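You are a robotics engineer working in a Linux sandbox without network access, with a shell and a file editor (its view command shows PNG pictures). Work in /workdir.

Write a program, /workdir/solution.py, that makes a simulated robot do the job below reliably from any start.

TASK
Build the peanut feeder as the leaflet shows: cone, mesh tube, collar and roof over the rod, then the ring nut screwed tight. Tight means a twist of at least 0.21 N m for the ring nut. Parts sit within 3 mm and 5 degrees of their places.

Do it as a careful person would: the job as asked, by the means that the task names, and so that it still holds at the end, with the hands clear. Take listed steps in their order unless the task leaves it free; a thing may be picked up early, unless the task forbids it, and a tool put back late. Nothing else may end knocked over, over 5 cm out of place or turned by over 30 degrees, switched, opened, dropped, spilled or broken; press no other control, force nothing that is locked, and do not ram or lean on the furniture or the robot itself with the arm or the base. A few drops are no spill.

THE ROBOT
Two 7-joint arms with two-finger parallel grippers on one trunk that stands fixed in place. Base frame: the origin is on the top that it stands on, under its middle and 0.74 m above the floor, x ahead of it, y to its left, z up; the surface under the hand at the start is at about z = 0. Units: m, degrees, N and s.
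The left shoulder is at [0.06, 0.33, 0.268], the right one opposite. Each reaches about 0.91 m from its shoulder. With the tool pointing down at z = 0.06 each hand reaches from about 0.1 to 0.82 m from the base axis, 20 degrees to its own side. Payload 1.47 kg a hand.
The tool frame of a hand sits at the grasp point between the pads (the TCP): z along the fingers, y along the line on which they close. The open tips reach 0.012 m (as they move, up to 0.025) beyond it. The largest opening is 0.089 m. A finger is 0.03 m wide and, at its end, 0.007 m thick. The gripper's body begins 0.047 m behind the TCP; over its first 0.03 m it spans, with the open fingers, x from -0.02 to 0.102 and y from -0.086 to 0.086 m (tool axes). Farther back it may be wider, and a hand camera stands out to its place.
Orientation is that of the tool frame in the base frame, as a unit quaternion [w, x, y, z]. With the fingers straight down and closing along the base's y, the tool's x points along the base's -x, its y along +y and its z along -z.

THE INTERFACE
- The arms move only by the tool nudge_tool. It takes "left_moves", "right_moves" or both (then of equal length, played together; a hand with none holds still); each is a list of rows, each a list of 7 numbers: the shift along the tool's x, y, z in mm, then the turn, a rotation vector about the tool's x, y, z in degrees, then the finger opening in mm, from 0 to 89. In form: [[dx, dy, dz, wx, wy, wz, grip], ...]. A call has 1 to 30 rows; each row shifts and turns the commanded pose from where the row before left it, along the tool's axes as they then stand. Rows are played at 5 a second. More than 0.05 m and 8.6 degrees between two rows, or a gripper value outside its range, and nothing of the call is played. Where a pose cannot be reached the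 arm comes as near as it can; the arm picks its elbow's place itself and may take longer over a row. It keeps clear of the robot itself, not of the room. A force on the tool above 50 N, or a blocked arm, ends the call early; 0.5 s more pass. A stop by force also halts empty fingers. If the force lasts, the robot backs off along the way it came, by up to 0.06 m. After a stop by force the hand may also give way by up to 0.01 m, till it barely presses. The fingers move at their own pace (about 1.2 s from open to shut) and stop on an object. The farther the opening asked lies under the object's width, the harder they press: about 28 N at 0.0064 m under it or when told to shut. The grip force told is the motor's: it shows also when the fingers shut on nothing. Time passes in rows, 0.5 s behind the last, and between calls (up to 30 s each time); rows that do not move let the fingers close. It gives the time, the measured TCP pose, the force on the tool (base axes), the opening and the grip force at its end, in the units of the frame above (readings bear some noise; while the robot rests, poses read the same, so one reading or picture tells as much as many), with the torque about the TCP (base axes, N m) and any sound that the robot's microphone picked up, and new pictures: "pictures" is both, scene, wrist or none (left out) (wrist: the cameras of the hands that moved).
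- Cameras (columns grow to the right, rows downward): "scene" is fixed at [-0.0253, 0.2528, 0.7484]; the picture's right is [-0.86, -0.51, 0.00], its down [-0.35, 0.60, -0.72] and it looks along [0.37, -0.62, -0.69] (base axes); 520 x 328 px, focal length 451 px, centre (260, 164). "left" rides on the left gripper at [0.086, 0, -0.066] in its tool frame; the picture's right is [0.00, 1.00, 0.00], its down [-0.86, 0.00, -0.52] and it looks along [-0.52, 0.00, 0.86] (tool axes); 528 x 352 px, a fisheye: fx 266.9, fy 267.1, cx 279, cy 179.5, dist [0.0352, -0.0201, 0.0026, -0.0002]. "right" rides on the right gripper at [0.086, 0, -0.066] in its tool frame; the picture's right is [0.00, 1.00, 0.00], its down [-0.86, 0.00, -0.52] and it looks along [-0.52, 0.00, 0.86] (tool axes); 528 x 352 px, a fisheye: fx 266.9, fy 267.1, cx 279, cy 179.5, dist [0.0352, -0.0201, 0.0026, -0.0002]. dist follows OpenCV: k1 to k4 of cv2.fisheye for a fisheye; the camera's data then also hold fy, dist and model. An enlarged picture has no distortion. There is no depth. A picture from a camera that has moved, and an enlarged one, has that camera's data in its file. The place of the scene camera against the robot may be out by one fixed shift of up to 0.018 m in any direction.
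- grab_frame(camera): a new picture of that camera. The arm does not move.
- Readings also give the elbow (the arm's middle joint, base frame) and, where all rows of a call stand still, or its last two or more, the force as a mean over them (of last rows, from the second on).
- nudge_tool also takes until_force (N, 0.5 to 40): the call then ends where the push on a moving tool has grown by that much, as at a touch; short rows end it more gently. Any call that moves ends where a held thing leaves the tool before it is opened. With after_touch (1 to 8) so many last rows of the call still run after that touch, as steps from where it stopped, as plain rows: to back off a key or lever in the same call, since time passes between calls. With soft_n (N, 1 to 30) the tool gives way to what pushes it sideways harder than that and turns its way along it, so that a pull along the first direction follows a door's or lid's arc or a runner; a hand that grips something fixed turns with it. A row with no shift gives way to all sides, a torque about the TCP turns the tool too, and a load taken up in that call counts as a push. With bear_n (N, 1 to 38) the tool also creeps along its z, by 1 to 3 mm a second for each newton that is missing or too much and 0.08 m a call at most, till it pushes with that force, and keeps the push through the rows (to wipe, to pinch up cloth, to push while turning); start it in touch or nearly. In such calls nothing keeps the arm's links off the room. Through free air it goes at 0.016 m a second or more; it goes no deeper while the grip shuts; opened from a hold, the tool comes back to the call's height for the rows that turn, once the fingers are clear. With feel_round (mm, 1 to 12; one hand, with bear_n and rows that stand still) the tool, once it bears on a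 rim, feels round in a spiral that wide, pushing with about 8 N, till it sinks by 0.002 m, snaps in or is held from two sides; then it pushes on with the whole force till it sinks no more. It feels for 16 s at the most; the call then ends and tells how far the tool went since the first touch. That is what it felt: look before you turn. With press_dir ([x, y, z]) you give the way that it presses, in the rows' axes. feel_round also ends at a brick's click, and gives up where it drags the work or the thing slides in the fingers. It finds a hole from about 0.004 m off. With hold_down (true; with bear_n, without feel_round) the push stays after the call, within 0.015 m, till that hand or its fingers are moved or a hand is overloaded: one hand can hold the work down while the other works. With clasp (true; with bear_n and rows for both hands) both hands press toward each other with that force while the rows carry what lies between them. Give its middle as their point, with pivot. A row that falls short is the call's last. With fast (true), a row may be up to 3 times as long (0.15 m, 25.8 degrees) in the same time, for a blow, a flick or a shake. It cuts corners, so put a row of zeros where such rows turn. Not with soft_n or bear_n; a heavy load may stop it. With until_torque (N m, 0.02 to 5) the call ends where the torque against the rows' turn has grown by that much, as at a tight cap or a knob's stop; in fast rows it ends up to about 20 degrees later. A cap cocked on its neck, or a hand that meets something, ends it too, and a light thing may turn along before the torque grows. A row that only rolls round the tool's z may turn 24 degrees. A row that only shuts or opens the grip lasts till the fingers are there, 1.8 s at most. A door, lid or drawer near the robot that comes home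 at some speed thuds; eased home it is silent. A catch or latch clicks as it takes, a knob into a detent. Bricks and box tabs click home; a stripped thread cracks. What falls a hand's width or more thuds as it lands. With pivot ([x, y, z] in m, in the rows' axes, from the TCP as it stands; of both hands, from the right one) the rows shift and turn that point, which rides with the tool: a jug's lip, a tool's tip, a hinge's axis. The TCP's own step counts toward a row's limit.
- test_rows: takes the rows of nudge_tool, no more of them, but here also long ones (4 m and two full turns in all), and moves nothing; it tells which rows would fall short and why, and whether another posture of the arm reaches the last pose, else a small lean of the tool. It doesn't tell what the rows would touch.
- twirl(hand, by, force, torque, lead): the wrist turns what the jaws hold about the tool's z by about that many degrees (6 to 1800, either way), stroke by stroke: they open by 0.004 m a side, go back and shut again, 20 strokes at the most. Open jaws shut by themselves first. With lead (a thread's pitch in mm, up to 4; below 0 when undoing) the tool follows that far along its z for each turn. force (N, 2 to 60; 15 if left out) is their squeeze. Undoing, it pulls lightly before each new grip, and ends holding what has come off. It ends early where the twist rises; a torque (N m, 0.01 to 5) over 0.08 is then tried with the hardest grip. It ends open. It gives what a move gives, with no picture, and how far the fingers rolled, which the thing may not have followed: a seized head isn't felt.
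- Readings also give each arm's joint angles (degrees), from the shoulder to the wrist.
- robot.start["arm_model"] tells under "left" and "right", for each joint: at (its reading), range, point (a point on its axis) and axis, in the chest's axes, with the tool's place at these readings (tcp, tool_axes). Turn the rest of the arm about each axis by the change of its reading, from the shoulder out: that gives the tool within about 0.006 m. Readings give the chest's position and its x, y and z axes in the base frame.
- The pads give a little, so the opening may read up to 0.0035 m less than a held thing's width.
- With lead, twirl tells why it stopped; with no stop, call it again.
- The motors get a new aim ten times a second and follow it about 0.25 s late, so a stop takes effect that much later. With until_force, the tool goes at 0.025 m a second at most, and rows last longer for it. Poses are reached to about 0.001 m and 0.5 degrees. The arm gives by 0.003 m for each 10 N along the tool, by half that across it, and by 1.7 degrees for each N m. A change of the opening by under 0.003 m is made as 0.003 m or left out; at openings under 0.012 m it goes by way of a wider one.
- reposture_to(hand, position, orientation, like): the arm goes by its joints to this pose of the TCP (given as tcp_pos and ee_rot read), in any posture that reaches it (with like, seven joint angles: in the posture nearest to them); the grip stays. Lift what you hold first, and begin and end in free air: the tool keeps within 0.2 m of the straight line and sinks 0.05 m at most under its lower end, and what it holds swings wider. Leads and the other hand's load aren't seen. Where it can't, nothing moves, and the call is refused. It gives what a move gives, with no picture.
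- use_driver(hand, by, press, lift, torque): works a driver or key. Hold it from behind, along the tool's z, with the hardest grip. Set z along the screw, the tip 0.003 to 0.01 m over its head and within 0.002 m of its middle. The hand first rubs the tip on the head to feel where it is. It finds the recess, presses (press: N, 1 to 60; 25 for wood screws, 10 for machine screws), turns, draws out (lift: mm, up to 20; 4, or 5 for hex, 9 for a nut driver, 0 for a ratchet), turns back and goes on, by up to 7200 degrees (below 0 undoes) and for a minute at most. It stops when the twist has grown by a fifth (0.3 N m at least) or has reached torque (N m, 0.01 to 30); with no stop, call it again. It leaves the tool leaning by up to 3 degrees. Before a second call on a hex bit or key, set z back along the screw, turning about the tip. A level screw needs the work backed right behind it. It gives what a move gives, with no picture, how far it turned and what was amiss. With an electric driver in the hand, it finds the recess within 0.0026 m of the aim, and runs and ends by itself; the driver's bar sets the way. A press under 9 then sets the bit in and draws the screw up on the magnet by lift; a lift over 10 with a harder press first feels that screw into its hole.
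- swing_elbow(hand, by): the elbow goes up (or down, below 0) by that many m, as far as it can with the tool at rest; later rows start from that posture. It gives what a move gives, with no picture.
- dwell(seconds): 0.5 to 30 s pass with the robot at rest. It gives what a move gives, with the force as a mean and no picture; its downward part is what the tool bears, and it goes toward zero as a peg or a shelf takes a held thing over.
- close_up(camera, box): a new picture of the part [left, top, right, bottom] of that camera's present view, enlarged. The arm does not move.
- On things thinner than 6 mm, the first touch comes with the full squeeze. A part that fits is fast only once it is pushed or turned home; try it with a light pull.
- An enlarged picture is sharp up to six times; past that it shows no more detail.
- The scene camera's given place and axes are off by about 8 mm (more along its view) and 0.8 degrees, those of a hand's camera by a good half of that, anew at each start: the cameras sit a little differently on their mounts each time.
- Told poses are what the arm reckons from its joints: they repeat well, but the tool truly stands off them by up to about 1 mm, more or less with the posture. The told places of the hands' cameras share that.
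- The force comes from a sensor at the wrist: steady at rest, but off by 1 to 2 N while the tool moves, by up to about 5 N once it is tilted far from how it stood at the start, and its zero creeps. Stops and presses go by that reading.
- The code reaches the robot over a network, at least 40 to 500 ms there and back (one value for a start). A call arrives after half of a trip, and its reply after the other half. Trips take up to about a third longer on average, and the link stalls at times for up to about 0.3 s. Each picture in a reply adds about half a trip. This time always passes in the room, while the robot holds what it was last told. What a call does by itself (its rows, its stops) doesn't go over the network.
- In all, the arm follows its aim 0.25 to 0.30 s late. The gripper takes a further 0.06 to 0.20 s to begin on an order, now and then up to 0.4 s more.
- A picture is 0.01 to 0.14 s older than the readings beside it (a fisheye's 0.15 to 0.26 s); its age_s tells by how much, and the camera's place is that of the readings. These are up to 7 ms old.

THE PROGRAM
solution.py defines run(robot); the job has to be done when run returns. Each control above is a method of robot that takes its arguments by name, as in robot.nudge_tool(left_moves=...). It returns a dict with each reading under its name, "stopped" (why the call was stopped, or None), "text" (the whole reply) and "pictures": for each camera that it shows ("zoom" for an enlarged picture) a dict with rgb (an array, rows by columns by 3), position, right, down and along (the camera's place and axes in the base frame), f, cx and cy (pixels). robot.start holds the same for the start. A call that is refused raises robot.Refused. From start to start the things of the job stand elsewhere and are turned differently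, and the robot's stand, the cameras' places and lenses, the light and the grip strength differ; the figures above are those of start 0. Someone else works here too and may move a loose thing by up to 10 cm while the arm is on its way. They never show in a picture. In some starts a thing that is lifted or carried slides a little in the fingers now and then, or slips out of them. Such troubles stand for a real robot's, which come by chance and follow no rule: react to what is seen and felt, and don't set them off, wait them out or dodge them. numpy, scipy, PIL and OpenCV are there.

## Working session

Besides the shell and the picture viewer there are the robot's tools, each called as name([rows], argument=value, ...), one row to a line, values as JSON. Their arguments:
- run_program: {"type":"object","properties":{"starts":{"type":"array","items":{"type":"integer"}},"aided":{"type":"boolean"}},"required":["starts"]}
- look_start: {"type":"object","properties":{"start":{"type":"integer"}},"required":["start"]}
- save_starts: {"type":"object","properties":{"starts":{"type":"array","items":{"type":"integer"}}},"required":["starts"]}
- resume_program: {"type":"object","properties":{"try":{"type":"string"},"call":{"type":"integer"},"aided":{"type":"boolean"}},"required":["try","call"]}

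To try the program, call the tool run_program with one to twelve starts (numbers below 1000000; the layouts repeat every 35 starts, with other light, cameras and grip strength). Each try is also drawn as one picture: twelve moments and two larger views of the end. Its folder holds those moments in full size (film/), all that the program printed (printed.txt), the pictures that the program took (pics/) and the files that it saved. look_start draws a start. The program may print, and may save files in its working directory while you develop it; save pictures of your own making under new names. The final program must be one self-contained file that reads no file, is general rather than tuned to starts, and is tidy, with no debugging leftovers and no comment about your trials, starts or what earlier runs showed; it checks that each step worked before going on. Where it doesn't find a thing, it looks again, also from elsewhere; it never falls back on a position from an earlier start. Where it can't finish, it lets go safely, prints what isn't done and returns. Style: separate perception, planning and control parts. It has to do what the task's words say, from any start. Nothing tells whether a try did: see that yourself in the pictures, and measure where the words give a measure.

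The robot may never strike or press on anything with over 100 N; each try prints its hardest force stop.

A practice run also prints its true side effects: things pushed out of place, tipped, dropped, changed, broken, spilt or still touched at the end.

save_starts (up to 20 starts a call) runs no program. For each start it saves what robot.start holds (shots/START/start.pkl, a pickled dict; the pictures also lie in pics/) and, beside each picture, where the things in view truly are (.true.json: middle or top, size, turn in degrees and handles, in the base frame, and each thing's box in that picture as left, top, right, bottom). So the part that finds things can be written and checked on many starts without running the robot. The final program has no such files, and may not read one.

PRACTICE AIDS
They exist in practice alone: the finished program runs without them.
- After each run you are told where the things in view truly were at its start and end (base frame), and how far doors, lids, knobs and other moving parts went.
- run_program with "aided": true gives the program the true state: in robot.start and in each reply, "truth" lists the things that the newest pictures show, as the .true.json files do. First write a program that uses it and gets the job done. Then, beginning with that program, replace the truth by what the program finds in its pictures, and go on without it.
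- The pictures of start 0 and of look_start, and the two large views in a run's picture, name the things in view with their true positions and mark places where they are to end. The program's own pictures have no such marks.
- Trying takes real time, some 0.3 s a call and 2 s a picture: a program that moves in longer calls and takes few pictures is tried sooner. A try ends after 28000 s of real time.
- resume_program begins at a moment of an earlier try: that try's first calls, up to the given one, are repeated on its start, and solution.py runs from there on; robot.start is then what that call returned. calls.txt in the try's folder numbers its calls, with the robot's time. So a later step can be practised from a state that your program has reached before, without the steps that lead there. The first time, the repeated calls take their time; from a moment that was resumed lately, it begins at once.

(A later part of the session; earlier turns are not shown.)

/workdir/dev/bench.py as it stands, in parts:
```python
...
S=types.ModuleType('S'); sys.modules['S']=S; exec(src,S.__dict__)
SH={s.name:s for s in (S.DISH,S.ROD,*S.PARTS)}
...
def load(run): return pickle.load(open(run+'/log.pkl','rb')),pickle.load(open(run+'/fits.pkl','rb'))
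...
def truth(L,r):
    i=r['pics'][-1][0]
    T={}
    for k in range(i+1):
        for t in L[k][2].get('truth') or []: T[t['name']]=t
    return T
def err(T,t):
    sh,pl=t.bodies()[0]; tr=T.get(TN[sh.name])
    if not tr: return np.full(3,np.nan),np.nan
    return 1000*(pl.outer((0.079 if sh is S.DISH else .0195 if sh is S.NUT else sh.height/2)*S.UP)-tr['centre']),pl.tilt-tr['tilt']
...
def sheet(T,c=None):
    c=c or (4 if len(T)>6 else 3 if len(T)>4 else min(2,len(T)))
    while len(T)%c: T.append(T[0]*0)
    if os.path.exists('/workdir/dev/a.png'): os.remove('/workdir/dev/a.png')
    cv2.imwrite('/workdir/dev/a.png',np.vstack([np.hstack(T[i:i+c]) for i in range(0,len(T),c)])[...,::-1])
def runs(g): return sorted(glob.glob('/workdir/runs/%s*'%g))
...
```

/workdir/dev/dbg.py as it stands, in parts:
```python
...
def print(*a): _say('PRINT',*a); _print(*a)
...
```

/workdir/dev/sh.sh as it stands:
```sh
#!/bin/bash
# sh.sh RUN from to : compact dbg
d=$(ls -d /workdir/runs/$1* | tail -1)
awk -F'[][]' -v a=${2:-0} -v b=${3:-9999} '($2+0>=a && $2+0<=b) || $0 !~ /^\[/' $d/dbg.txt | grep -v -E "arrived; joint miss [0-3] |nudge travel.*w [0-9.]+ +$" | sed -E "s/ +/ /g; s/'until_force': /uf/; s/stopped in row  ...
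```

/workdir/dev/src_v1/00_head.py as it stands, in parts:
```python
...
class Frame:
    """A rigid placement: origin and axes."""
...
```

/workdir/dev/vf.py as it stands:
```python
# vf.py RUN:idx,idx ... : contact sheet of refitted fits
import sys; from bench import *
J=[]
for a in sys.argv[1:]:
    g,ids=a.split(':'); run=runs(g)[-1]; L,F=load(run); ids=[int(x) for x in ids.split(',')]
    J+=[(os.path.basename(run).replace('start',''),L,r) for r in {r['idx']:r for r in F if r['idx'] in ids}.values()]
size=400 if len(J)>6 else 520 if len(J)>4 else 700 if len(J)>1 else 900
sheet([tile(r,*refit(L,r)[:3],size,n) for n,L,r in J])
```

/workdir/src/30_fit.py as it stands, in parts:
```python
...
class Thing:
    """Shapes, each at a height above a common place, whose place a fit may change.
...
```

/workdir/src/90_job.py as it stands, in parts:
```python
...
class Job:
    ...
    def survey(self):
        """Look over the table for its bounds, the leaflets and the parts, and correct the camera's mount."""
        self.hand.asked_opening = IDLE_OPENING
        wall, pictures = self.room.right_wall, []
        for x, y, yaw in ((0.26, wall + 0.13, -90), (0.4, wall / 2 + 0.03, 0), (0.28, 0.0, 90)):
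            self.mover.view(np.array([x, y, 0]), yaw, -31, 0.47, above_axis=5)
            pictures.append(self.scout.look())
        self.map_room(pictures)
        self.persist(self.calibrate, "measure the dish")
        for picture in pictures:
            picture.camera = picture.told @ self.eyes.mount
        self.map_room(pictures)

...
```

```bash
cd /workdir && bash dev/sh.sh 023_start7 140 200 150 | grep -v route
```

```text
[140] lower<lower_to_seat<thread 5 {uf7} t 297.1 p [237.1,-267.8,168.9] F [-0.2,-0.4,-0.6] Tz 0.0 w 23.2 
[141] lower<lower_to_seat<thread 9 {uf7} t 299.5 p [237.8,-267.6,161.1] F [-1.0,-0.8,0.4] Tz -0.01 w 23.2 STOP8 the force on the tool changed by as mu
[142] set_fingers<release<thread 1 t 300.9 p [237.9,-267.7,161.0] F [-0.1,-0.4,0.0] Tz -0.01 w 38.8 
[143] rise<travel<view 2 t 302.3 p [237.4,-268.1,195.9] F [0.1,-0.3,0.1] Tz -0.01 w 38.8 
[145] fit measure_on_feeder dish [232.9,-268.6,-0.7] match 0.78 err [1.1,0.5,-0.7] tilt 0.2/0
[145] fit measure_on_feeder roof [233.4,-268.5,113.4] match 0.84 err [0.5,0.5,-0.6] tilt 0.1/0
[148] go<pick<fetch 5 {uf10} t 326.9 p [182.2,-422.6,74.4] F [0.0,-0.1,0.1] Tz 0.0 w 42.8 
[149] fit confirm ring nut [182.2,-423.6,11.8] match 0.66 err [-0.8,-0.1,-0.1] tilt 104.3/104 yaw -168/-168.0
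[150] go<pick<fetch 1 t 328.4 p [179.8,-412.6,56.5] F [0.0,-0.3,0.3] Tz 0.01 w 42.8 
[151] go<feel_table<pick 6 {uf8} t 330.4 p [177.6,-401.9,32.5] F [0.0,-0.1,0.2] Tz 0.0 w 42.8 
[152] feel_table<pick<fetch 9 {uf3} t 332.7 p [177.3,-401.4,27.8] F [0.0,-0.5,0.5] Tz -0.01 w 42.8 STOP8 the force on the tool changed by as much as w
[153] pick<fetch<add 1 t 333.6 p [176.9,-401.1,28.8] F [-0.2,-0.1,0.0] Tz -0.01 w 42.8 
[154] set_fingers<pick<fetch 1 t 335.2 p [176.9,-401.2,29.1] F [-0.7,-0.2,1.5] Tz -0.02 w 30.0 
[155] rise<pick<fetch 11 t 338.2 p [187.5,-440.2,223.3] F [-0.3,-0.2,-0.3] Tz -0.02 w 30.0 
[156] travel<lay_aside<fetch 18 t 343.5 p [155.7,-523.4,222.7] F [0.0,0.4,0.0] Tz 0.0 w 0.0 STOP10 the held thing left the tool; the commanded pose is
[157] set_fingers<release<check_hold 1 t 344.9 p [155.6,-523.5,222.6] F [0.1,0.0,0.0] Tz 0.02 w 16.0 
[157] PRINT Trying again to put on the ring nut: the ring nut slipped out of the fingers.
[160] fit confirm ring nut [149.0,-497.5,11.7] match 0.59 err [0.4,-1.7,-0.1] tilt 104.1/104 yaw 147/-36.0
[163] go<pick<fetch 5 {uf10} t 379.0 p [179.6,-496.1,72.5] F [0.0,-0.5,-0.2] Tz -0.03 w 52.1 
[164] fit confirm ring nut [149.9,-496.8,11.6] match 0.37 err [1.4,-1.1,-0.3] tilt 104.4/104 yaw 146/-36.0
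[164] PRINT Trying again to put on the ring nut: the ring nut is not where it was.
[165] rise<travel<view 8 t 382.2 p [179.6,-495.1,195.8] F [-0.1,-0.5,-0.1] Tz -0.02 w 52.1 
[168] fit confirm ring nut [149.1,-497.4,11.7] match 0.57 err [0.4,-1.5,-0.0] tilt 104.0/104 yaw 147/-36.0
[169] repos swing_through<travel<hover_over 0 t 398.0 p [166.3,-529.4,294.8] F [-0.1,-0.3,0.0] Tz -0.01 w 52.1 
[170] repos swing_through<travel<hover_over 0 t 399.1 p [166.2,-529.3,294.7] F [0.1,-0.4,-0.1] Tz 0.0 w 52.1 
[172] arrived; joint miss 5 [ -7. -25. 32. 148. -14. 90. 146.]
[174] go<pick<fetch 7 {uf10} t 417.1 p [184.5,-442.0,64.0] F [0.2,-0.6,0.2] Tz -0.04 w 42.8 
[175] fit confirm ring nut [148.4,-496.6,11.8] match 0.60 err [-0.2,-0.8,0.1] tilt 104.0/104 yaw 147/-36.0
[176] go<pick<fetch 1 t 418.7 p [176.4,-454.3,49.3] F [0.1,-0.6,0.2] Tz -0.04 w 42.8 
[177] go<feel_table<pick 6 {uf8} t 420.6 p [164.7,-471.2,33.2] F [-0.1,-0.6,0.2] Tz -0.03 w 42.8 
[178] feel_table<pick<fetch 10 {uf3} t 423.1 p [165.2,-471.6,27.2] F [0.4,-0.3,1.0] Tz -0.04 w 42.8 STOP9 the force on the tool changed by as much as 
[179] pick<fetch<add 1 t 424.0 p [164.2,-472.4,28.2] F [0.3,-0.7,0.1] Tz -0.07 w 42.8 
[180] set_fingers<pick<fetch 1 t 425.6 p [164.6,-471.8,28.2] F [0.2,-0.8,0.4] Tz -0.05 w 30.0 
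[181] rise<pick<fetch 17 t 427.5 p [204.0,-442.4,97.8] F [-0.2,-0.6,0.1] Tz -0.02 w 0.0 STOP7 the held thing left the tool; the commanded pose is now 
[182] set_fingers<release<check_hold 1 t 428.9 p [203.7,-442.3,97.4] F [0.0,-0.7,0.0] Tz -0.04 w 16.0 
[182] PRINT Trying again to put on the ring nut: the ring nut slipped out of the fingers.
[183] rise<travel<view 6 t 431.1 p [203.2,-442.6,196.8] F [-0.2,-0.8,-0.3] Tz -0.03 w 16.0 
[186] fit confirm ring nut [177.5,-477.2,11.5] match 0.51 err [-0.3,-1.4,-0.3] tilt 104.3/104 yaw 161/-17.0
[189] go<pick<fetch 5 {uf10} t 453.2 p [206.7,-467.7,72.6] F [0.0,-0.7,0.0] Tz -0.04 w 52.1 
[190] fit confirm ring nut [178.7,-477.0,11.5] match 0.38 err [0.6,-1.0,-0.4] tilt 104.6/104 yaw 162/-17.0
[190] PRINT Trying again to put on the ring nut: the ring nut is not where it was.
[191] rise<travel<view 8 t 456.2 p [207.3,-468.2,195.1] F [0.0,-0.5,-0.3] Tz -0.03 w 52.1 
[194] fit confirm ring nut [178.3,-477.4,11.6] match 0.52 err [0.9,-1.7,-0.3] tilt 104.6/104 yaw 160/-17.0
[197] go<pick<fetch 5 {uf10} t 475.3 p [208.0,-468.4,71.5] F [-0.2,-0.8,-0.2] Tz -0.05 w 52.1 
[198] fit confirm ring nut [178.5,-476.7,11.4] match 0.37 err [0.7,-0.9,-0.5] tilt 104.5/104 yaw 161/-17.0
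[198] PRINT Trying again to put on the ring nut: the ring nut is not where it was.
[199] rise<travel<view 8 t 478.5 p [208.0,-468.3,195.7] F [-0.1,-0.6,-0.1] Tz -0.04 w 52.1 
```

```bash
cd /workdir && sed -i 's|d=$(ls -d /workdir/runs/$1\* . tail -1)|d=/workdir/runs/$1|' dev/sh.sh && cat dev/sh.sh | head -3 && cd dev && sed -i "s|def runs(g): .*|def runs(g): return [r for x in g.split('+') for r in sorted(glob.glob('/workdir/runs/'+x+('' if x[-1].isdigit() and 'start' in x else '*')))]|" bench.py && cat > low.py <<'E'
# low.py RUNGLOB : logged fits that are right but match poorly, and wrong but match well
import sys; from bench import *
import collections
st=collections.defaultdict(list)
for run in runs(sys.argv[1]):
    L,F=load(run)
    for r in F:
        if r['who'] in('<lambda>','calibrate'): continue
        T=truth(L,r)
        for t,(pl,m) in zip(r['things'],r['out']):
            th=S.Thing([(SH[n],h) for n,h in t[0]],S.Frame(*pl),t[2]); e,_=err(T,th); e=np.linalg.norm(e)
            cal=[q['idx'] for q in F if q['who']=='calibrate']; lim=3.5 if cal and r['idx']>cal[0] else 14
            st[t[0][0][0],r['who'][:12],e<lim].append((round(m,2),os.path.basename(run).replace('start','')+':%d'%r['idx'],round(e)))
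for k in sorted(st):
    v=sorted(st[k],reverse=not k[2]); print(k,len(v),'median',v[len(v)//2][0],' '.join('%s=%s'%(b,a)+('' if k[2] else '(%s)'%c) for a,b,c in v[:4]))
E
python3 low.py 022+023 2>&1 | sed 's/np.//g'
```

```text
#!/bin/bash
# sh.sh RUN from to : compact dbg
d=/workdir/runs/$1
('collar', 'confirm', False_) 23 median 0.06 023_3:123=0.78(4) 023_3:115=0.78(4) 023_3:107=0.78(4) 023_3:147=0.76(4)
('collar', 'confirm', True_) 30 median 0.62 023_3:111=0.24 023_3:143=0.24 023_3:159=0.24 023_3:135=0.25
('collar', 'measure_on_f', True_) 7 median 0.81 023_7:121=0.44 022_0:110=0.62 023_9:127=0.78 023_4:131=0.81
('collar', 'measure_over', True_) 7 median 0.61 022_0:101=0.55 023_9:118=0.55 022_5:103=0.59 023_7:112=0.61
('cone', 'confirm', False_) 9 median 0.1 022_4:32=0.77(5) 022_4:64=0.18(5) 023_10:24=0.14(17) 023_10:31=0.12(6)
('cone', 'confirm', True_) 28 median 0.81 023_3:40=0.12 023_3:43=0.14 023_4:62=0.57 023_9:8=0.7
('cone', 'measure_on_f', True_) 11 median 0.97 023_10:103=0.88 023_6:59=0.91 023_7:60=0.91 023_3:70=0.94
('cone', 'measure_over', False_) 1 median 0.4 022_4:43=0.4(6)
('cone', 'measure_over', True_) 11 median 0.76 023_10:94=0.65 023_8:40=0.66 023_4:74=0.68 022_5:55=0.75
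('dish', 'confirm', False_) 20 median 0.05 022_2:75=0.83(4) 022_2:124=0.77(4) 022_4:52=0.74(4) 022_4:40=0.74(4)
('dish', 'confirm', True_) 90 median 0.79 023_6:22=0.38 023_4:19=0.48 023_7:17=0.57 023_6:47=0.62
('dish', 'measure_on_f', False_) 1 median 0.91 022_2:136=0.91(4)
('dish', 'measure_on_f', True_) 46 median 0.82 023_6:131=0.71 022_5:88=0.73 023_7:121=0.75 023_4:131=0.76
('dish', 'measure_over', False_) 2 median 0.61 022_4:43=0.66(4) 022_2:78=0.61(4)
('dish', 'measure_over', True_) 39 median 0.65 022_5:152=0.37 023_7:75=0.48 023_6:75=0.49 022_5:80=0.5
('mesh tube', 'confirm', False_) 160 median 0.12 023_10:79=0.48(171) 023_10:201=0.48(171) 023_10:145=0.48(171) 023_10:187=0.47(171)
('mesh tube', 'confirm', True_) 33 median 0.48 023_10:73=0.18 022_2:16=0.24 023_8:77=0.32 022_5:36=0.33
('mesh tube', 'measure_on_f', True_) 10 median 0.61 023_6:83=0.39 022_0:86=0.42 023_7:83=0.48 023_3:93=0.49
('mesh tube', 'measure_over', True_) 10 median 0.48 022_0:78=0.38 023_7:75=0.44 023_8:65=0.46 022_5:80=0.47
('ring nut', 'confirm', False_) 6 median 0.1 023_7:10=0.18(291) 023_6:12=0.15(267) 023_6:11=0.14(272) 023_6:16=0.1(283)
('ring nut', 'confirm', True_) 35 median 0.57 023_1:7=0.07 022_2:6=0.21 023_7:222=0.36 023_7:164=0.37
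('ring nut', 'measure_on_f', True_) 13 median 0.69 023_6:290=0.51 022_5:164=0.55 022_5:161=0.59 023_6:173=0.61
('ring nut', 'measure_over', True_) 6 median 0.79 023_6:164=0.62 022_0:151=0.77 022_2:156=0.78 023_9:169=0.79
('roof', 'confirm', False_) 13 median 0.03 023_4:171=0.22(5) 023_4:151=0.18(5) 023_4:148=0.14(6) 023_4:145=0.14(4)
('roof', 'confirm', True_) 20 median 0.92 023_4:176=0.06 022_5:116=0.75 023_9:131=0.8 022_0:114=0.81
('roof', 'measure_on_f', True_) 6 median 0.92 023_7:145=0.84 023_9:151=0.84 022_5:136=0.91 022_2:136=0.92
('roof', 'measure_over', True_) 6 median 0.77 022_5:127=0.64 023_6:122=0.71 022_2:127=0.74 023_7:136=0.77
```

```bash
cd /workdir/dev && export OMP_NUM_THREADS=1 OPENBLAS_NUM_THREADS=1 && python3 vf.py 023_start10:10,15,73,79 022_start2:16,6 022_start5:36 023_start8:73 023_start7:164 023_start3:111 023_start4:145 023_start6:22
```

```text
(no output)
```

View /workdir/dev/a.png

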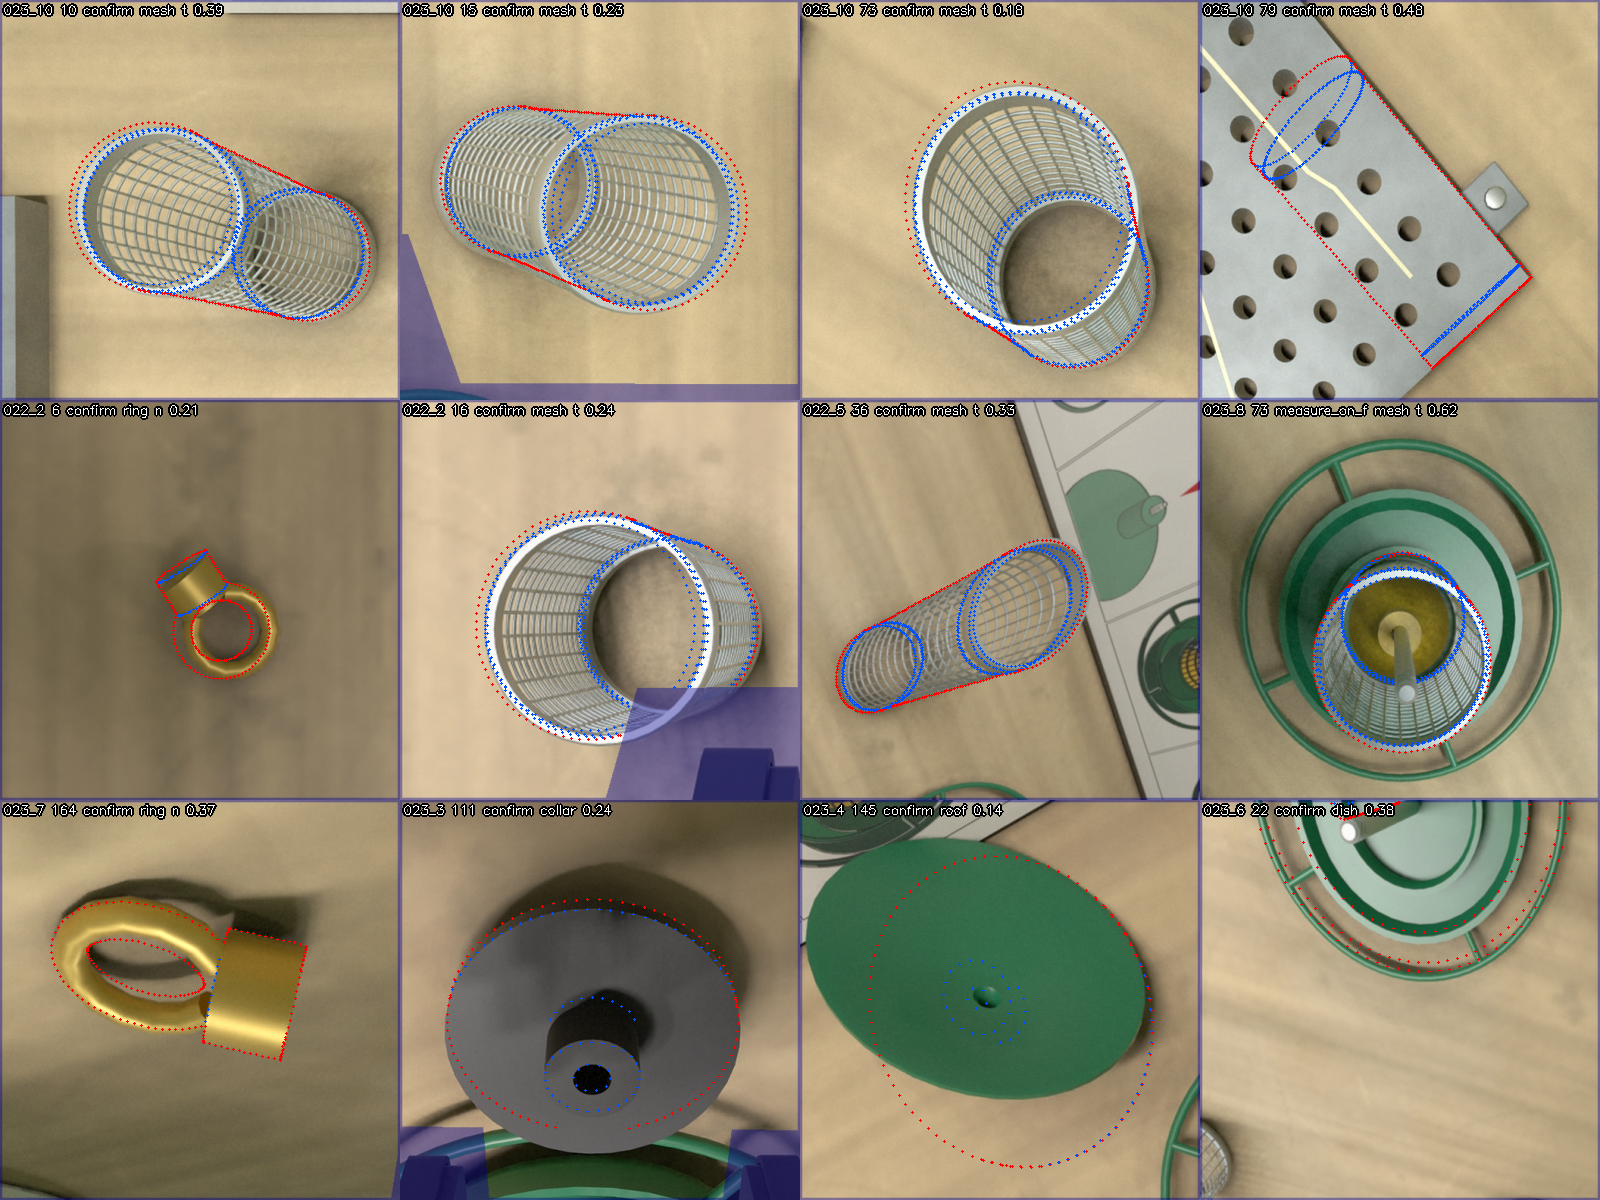

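```bash
cd /workdir && bash dev/sh.sh 023_start1 82 95 150; cd dev; export OMP_NUM_THREADS=1 OPENBLAS_NUM_THREADS=1; grep -n "PRINT" ../runs/023_start9/dbg.txt | cut -c1-60; python3 - <<'E'
from bench import *
L,F=load(runs('023_start9')[0])
for i in sorted({r['idx'] for r in F if r['who']=='<lambda>'}):
    rs=[r for r in F if r['idx']==i and r['who']=='<lambda>']; print(i,rs[0]['things'][0][0][0][0],len(rs),np.round([r['out'][0][1] for r in rs[:8]],2))
E
python3 vf.py 023_start1:90,7 023_start9:91 023_start3:40,43 023_start4:176
```

```text
[82] lower<lower_to_seat<thread 16 {uf7} t 185.2 p [303.9,-293.7,114.0] F [0.6,0.4,1.7] Tz 0.06 w 55.2 STOP15 the force on the tool changed by as much
[83] set_fingers<release<thread 1 t 186.6 p [303.8,-293.8,114.0] F [0.5,0.3,0.9] Tz 0.04 w 71.2 
[84] rise<travel<view 4 t 188.3 p [303.2,-293.4,190.5] F [0.6,0.4,0.8] Tz 0.05 w 71.2 
[84] route to [259.0,-270.0,260.0,-30.0,-5.0] cost 0.0 min 0.0 slack 66 cpu 44
[86] fit measure_on_feeder dish [296.8,-288.4,-0.1] match 0.79 err [0.1,2.1,-0.1] tilt 0.4/0
[86] fit measure_on_feeder mesh tube [297.1,-289.6,5.5] match 0.55 err [0.2,0.8,1.4] tilt 0.4/0
[86] route to [217.0,-467.0,196.0,-15.0,42.0] cost 5.4 min 4.7 slack 49 cpu 48
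[89] go<pick<fetch 6 {uf10} t 205.5 p [114.3,-439.7,77.8] F [0.8,1.0,2.1] Tz 0.14 w 38.1 
[90] fit confirm collar [72.5,-432.1,0.3] match 0.34 err [-0.5,1.9,0.3] tilt 0.1/0
[90] PRINT Trying again to put on the collar: the collar is not where it was.
[91] rise<travel<view 7 t 208.4 p [113.6,-440.0,196.5] F [1.0,1.0,2.2] Tz 0.15 w 38.4 
[91] route to [-75.0,-427.0,272.0,-1.0,-27.0] cost 2.7 min 2.7 slack 14 cpu 49
[92] arrived; joint miss 48 [ -94. -66. -43. 144. -14. 105. -112.]
[94] fit confirm collar [75.0,-434.7,0.3] match 0.62 err [2.0,-0.7,0.3] tilt 0.1/0
[94] PRINT Trying again to put on the collar: no safe way for the arm.
[94] PRINT Trying again to put on the collar: no safe way for the arm.
[94] PRINT Trying again to put on the collar: no safe way for the arm.
[94] PRINT Trying again to put on the collar: no safe way for the arm.
[94] PRINT Trying again to put on the collar: no safe way for the arm.
[94] PRINT Trying again to put on the collar: no safe way for the arm.
[94] PRINT Trying again to put on the collar: no safe way for the arm.
[94] PRINT Stopped: could not put on the collar. Not done: put on the collar,put on the roof,put on the ring nut,tighten the nut.
[95] leave<run<run 2 t 239.9 p [-73.8,-426.2,323.5] F [-1.0,-0.1,-0.7] Tz 0.01 w 38.4 
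[95] cpu 74
132:[91] PRINT Trying again to put on the collar: the collar
141:[97] PRINT Trying again to put on the collar: the collar
371:[295] PRINT The feeder is built; the nut was tightened w
44 cone 8 [0.75 0.74 0.3  0.71 0.05 0.05 0.05 0.06]
68 mesh tube 8 [0.52 0.47 0.36 0.36 0.4  0.42 0.36 0.33]
91 collar 50 [0.29 0.29 0.33 0.28 0.04 0.03 0.03 0.04]
97 collar 50 [0.25 0.29 0.34 0.27 0.   0.02 0.03 0.03]
118 collar 8 [0.59 0.56 0.56 0.55 0.11 0.13 0.04 0.02]
142 roof 8 [0.81 0.8  0.81 0.82 0.81 0.12 0.06 0.03]
169 ring nut 8 [0.78 0.78 0.77 0.78 0.03 0.06 0.03 0.06]
```

View /workdir/dev/a.png

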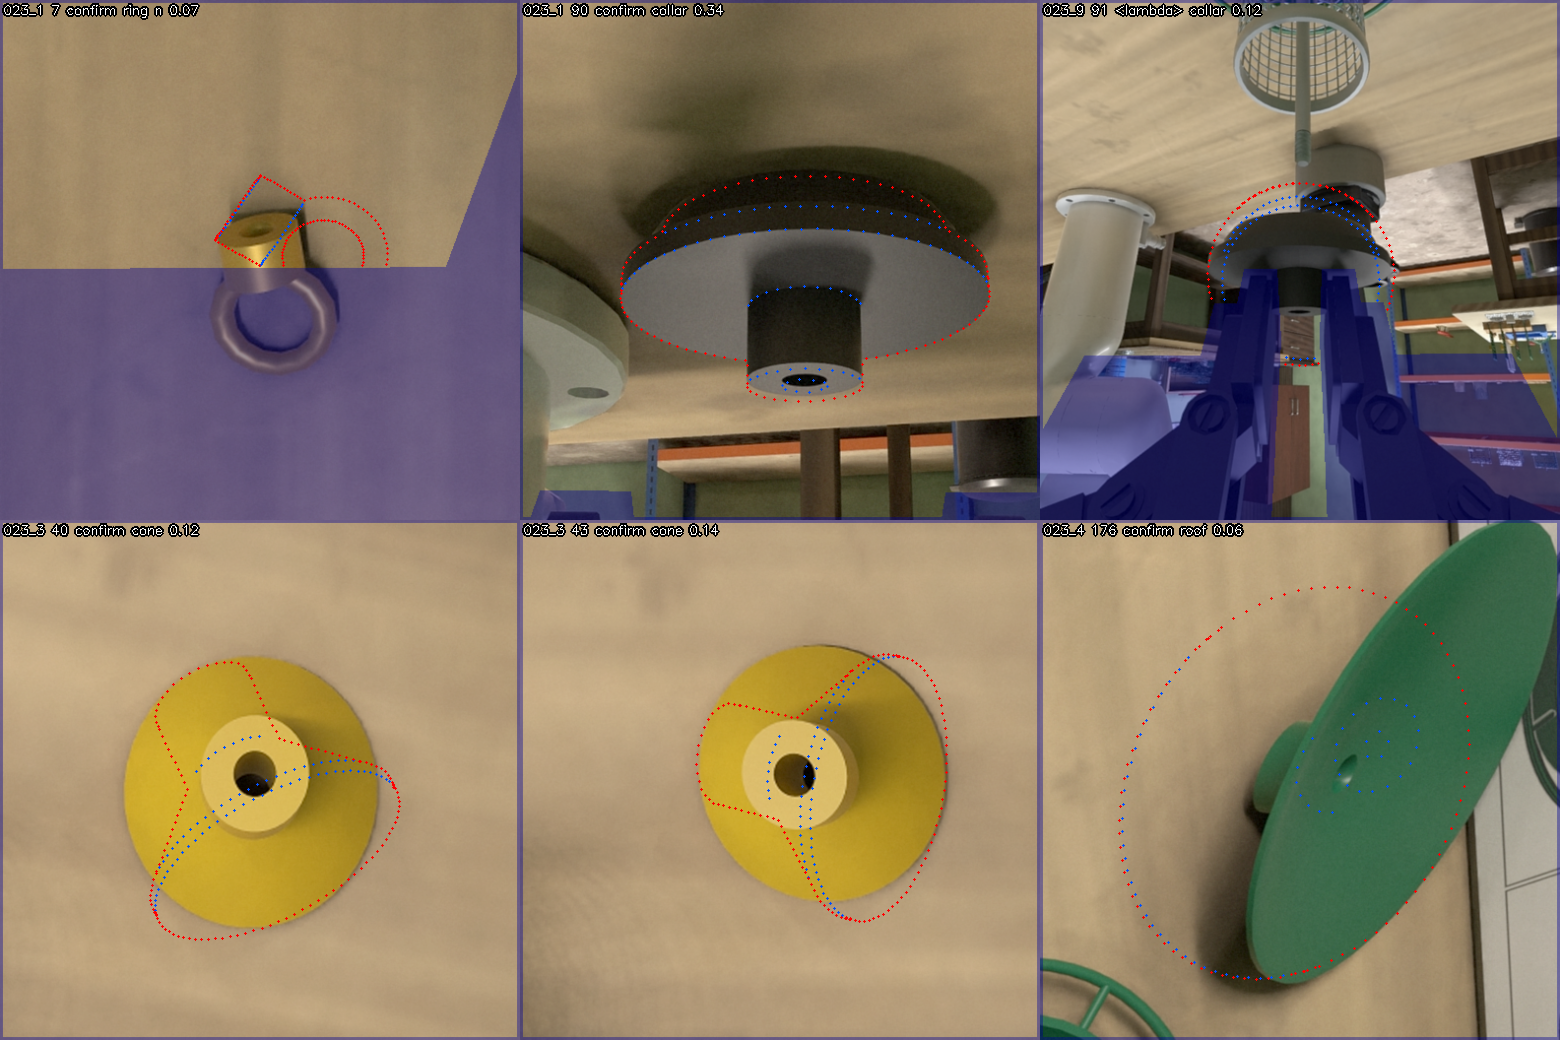

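```bash
cd /workdir/dev && cat t_res.py; export OMP_NUM_THREADS=1 OPENBLAS_NUM_THREADS=1; python3 - <<'E'
from bench import *
T=[]
for g,i in (('023_start1',90),('023_start9',118),('023_start10',73),('023_start6',83)):
    L,F=load(runs(g)[0]); d=L[i][2]['pictures']['zoom']['rgb']; print(d.shape)
    im=(255*(d/255.)**.55).astype(np.uint8); T.append(cv2.resize(im,(760,760),interpolation=cv2.INTER_CUBIC))
sheet(T,2)
E
```

```text
from bench import *
import collections
acc=collections.defaultdict(list)
for run in runs(sys.argv[1]):
  L,F=load(run)
  for r in F:
    name=r['things'][0][0][0][0]
    if len(r['pics'])>1 or len(r['things'])>1 or r['who']=='calibrate' or name not in sys.argv[2]: continue
    T=truth(L,r); things,pics,mount,obs=setup(L,r); t=things[0]; sh=t.layers[0][0]
    if np.abs(mount.p).sum()==0 or r['out'][0][1]<.3: continue
    if name=='mesh tube':
        t.place=S.Frame(np.array(T[name]['centre'])+[0,0,-.055-t.layers[0][1]]) if T[name]['tilt']<1 else None
        if t.place is None: continue
        t.doubt=tuple(np.minimum(t.doubt,[.001,.001,.0006,.4,.4,.4]))
    S.Fit(things,pics,mount,r['cert'],obs).run(0.003 if name=='mesh tube' else r['reach']); p=pics[0]; f=t.bodies()[0][1]
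    pts,out,outer,_=S.visible_outline(p,sh,f,obs+t.bodies()[1:]); uv=p.project(pts); n=S.unit(p.project(pts+1e-4*out)-uv); px=p.pixel_size(f.p)
    off,cl=S.find_edges(p,sh.material,uv,n,outer,.0015,px); k=(cl/(1+(off*px/.0008)**2)).argmax(1); off=off[np.arange(len(k)),k]; cl=cl[np.arange(len(k)),k]
    loc=f.inner(pts); rz=np.c_[np.hypot(loc[:,0],loc[:,1]),loc[:,2]]; rad=S.unit(loc*[1,1,0])@f.R.T
    J=np.c_[((p.project(pts+1e-5*rad)-uv)*n).sum(1),((p.project(pts+1e-5*f.R[:,2])-uv)*n).sum(1)]/1e-2
    V=np.vstack([sh.profile,[sh.bore,sh.height]]); d=np.linalg.norm(rz[:,None]-V,axis=2); ids=np.where(d.min(1)<1e-5,d.argmin(1),-1)
    for i in set(ids): acc[name,i,tuple((V[i]*1000).round(1).tolist()) if i>=0 else 'side'].append(np.c_[J*px*1000,off*px*1000,cl][ids==i])
for k in sorted(acc,key=lambda k:k[:2]):
    a=np.vstack(acc[k]); x=np.zeros(2)
    for _ in range(10):
        w=a[:,3]/(1+((a[:,:2]@x-a[:,2])/.3)**2)**2; H=(a[:,:2].T*w)@a[:,:2]+np.eye(2)*.5; x=np.linalg.solve(H,(a[:,:2].T*w)@a[:,2])
    print(k[0],k[2],'dr,dz',x.round(2),'sd',(0.3*np.sqrt(np.diag(np.linalg.inv(H)))*3).round(2),'n',len(a),'w %.2f'%w.mean())
(528, 528, 3)
(528, 528, 3)
(528, 528, 3)
(528, 528, 3)
```

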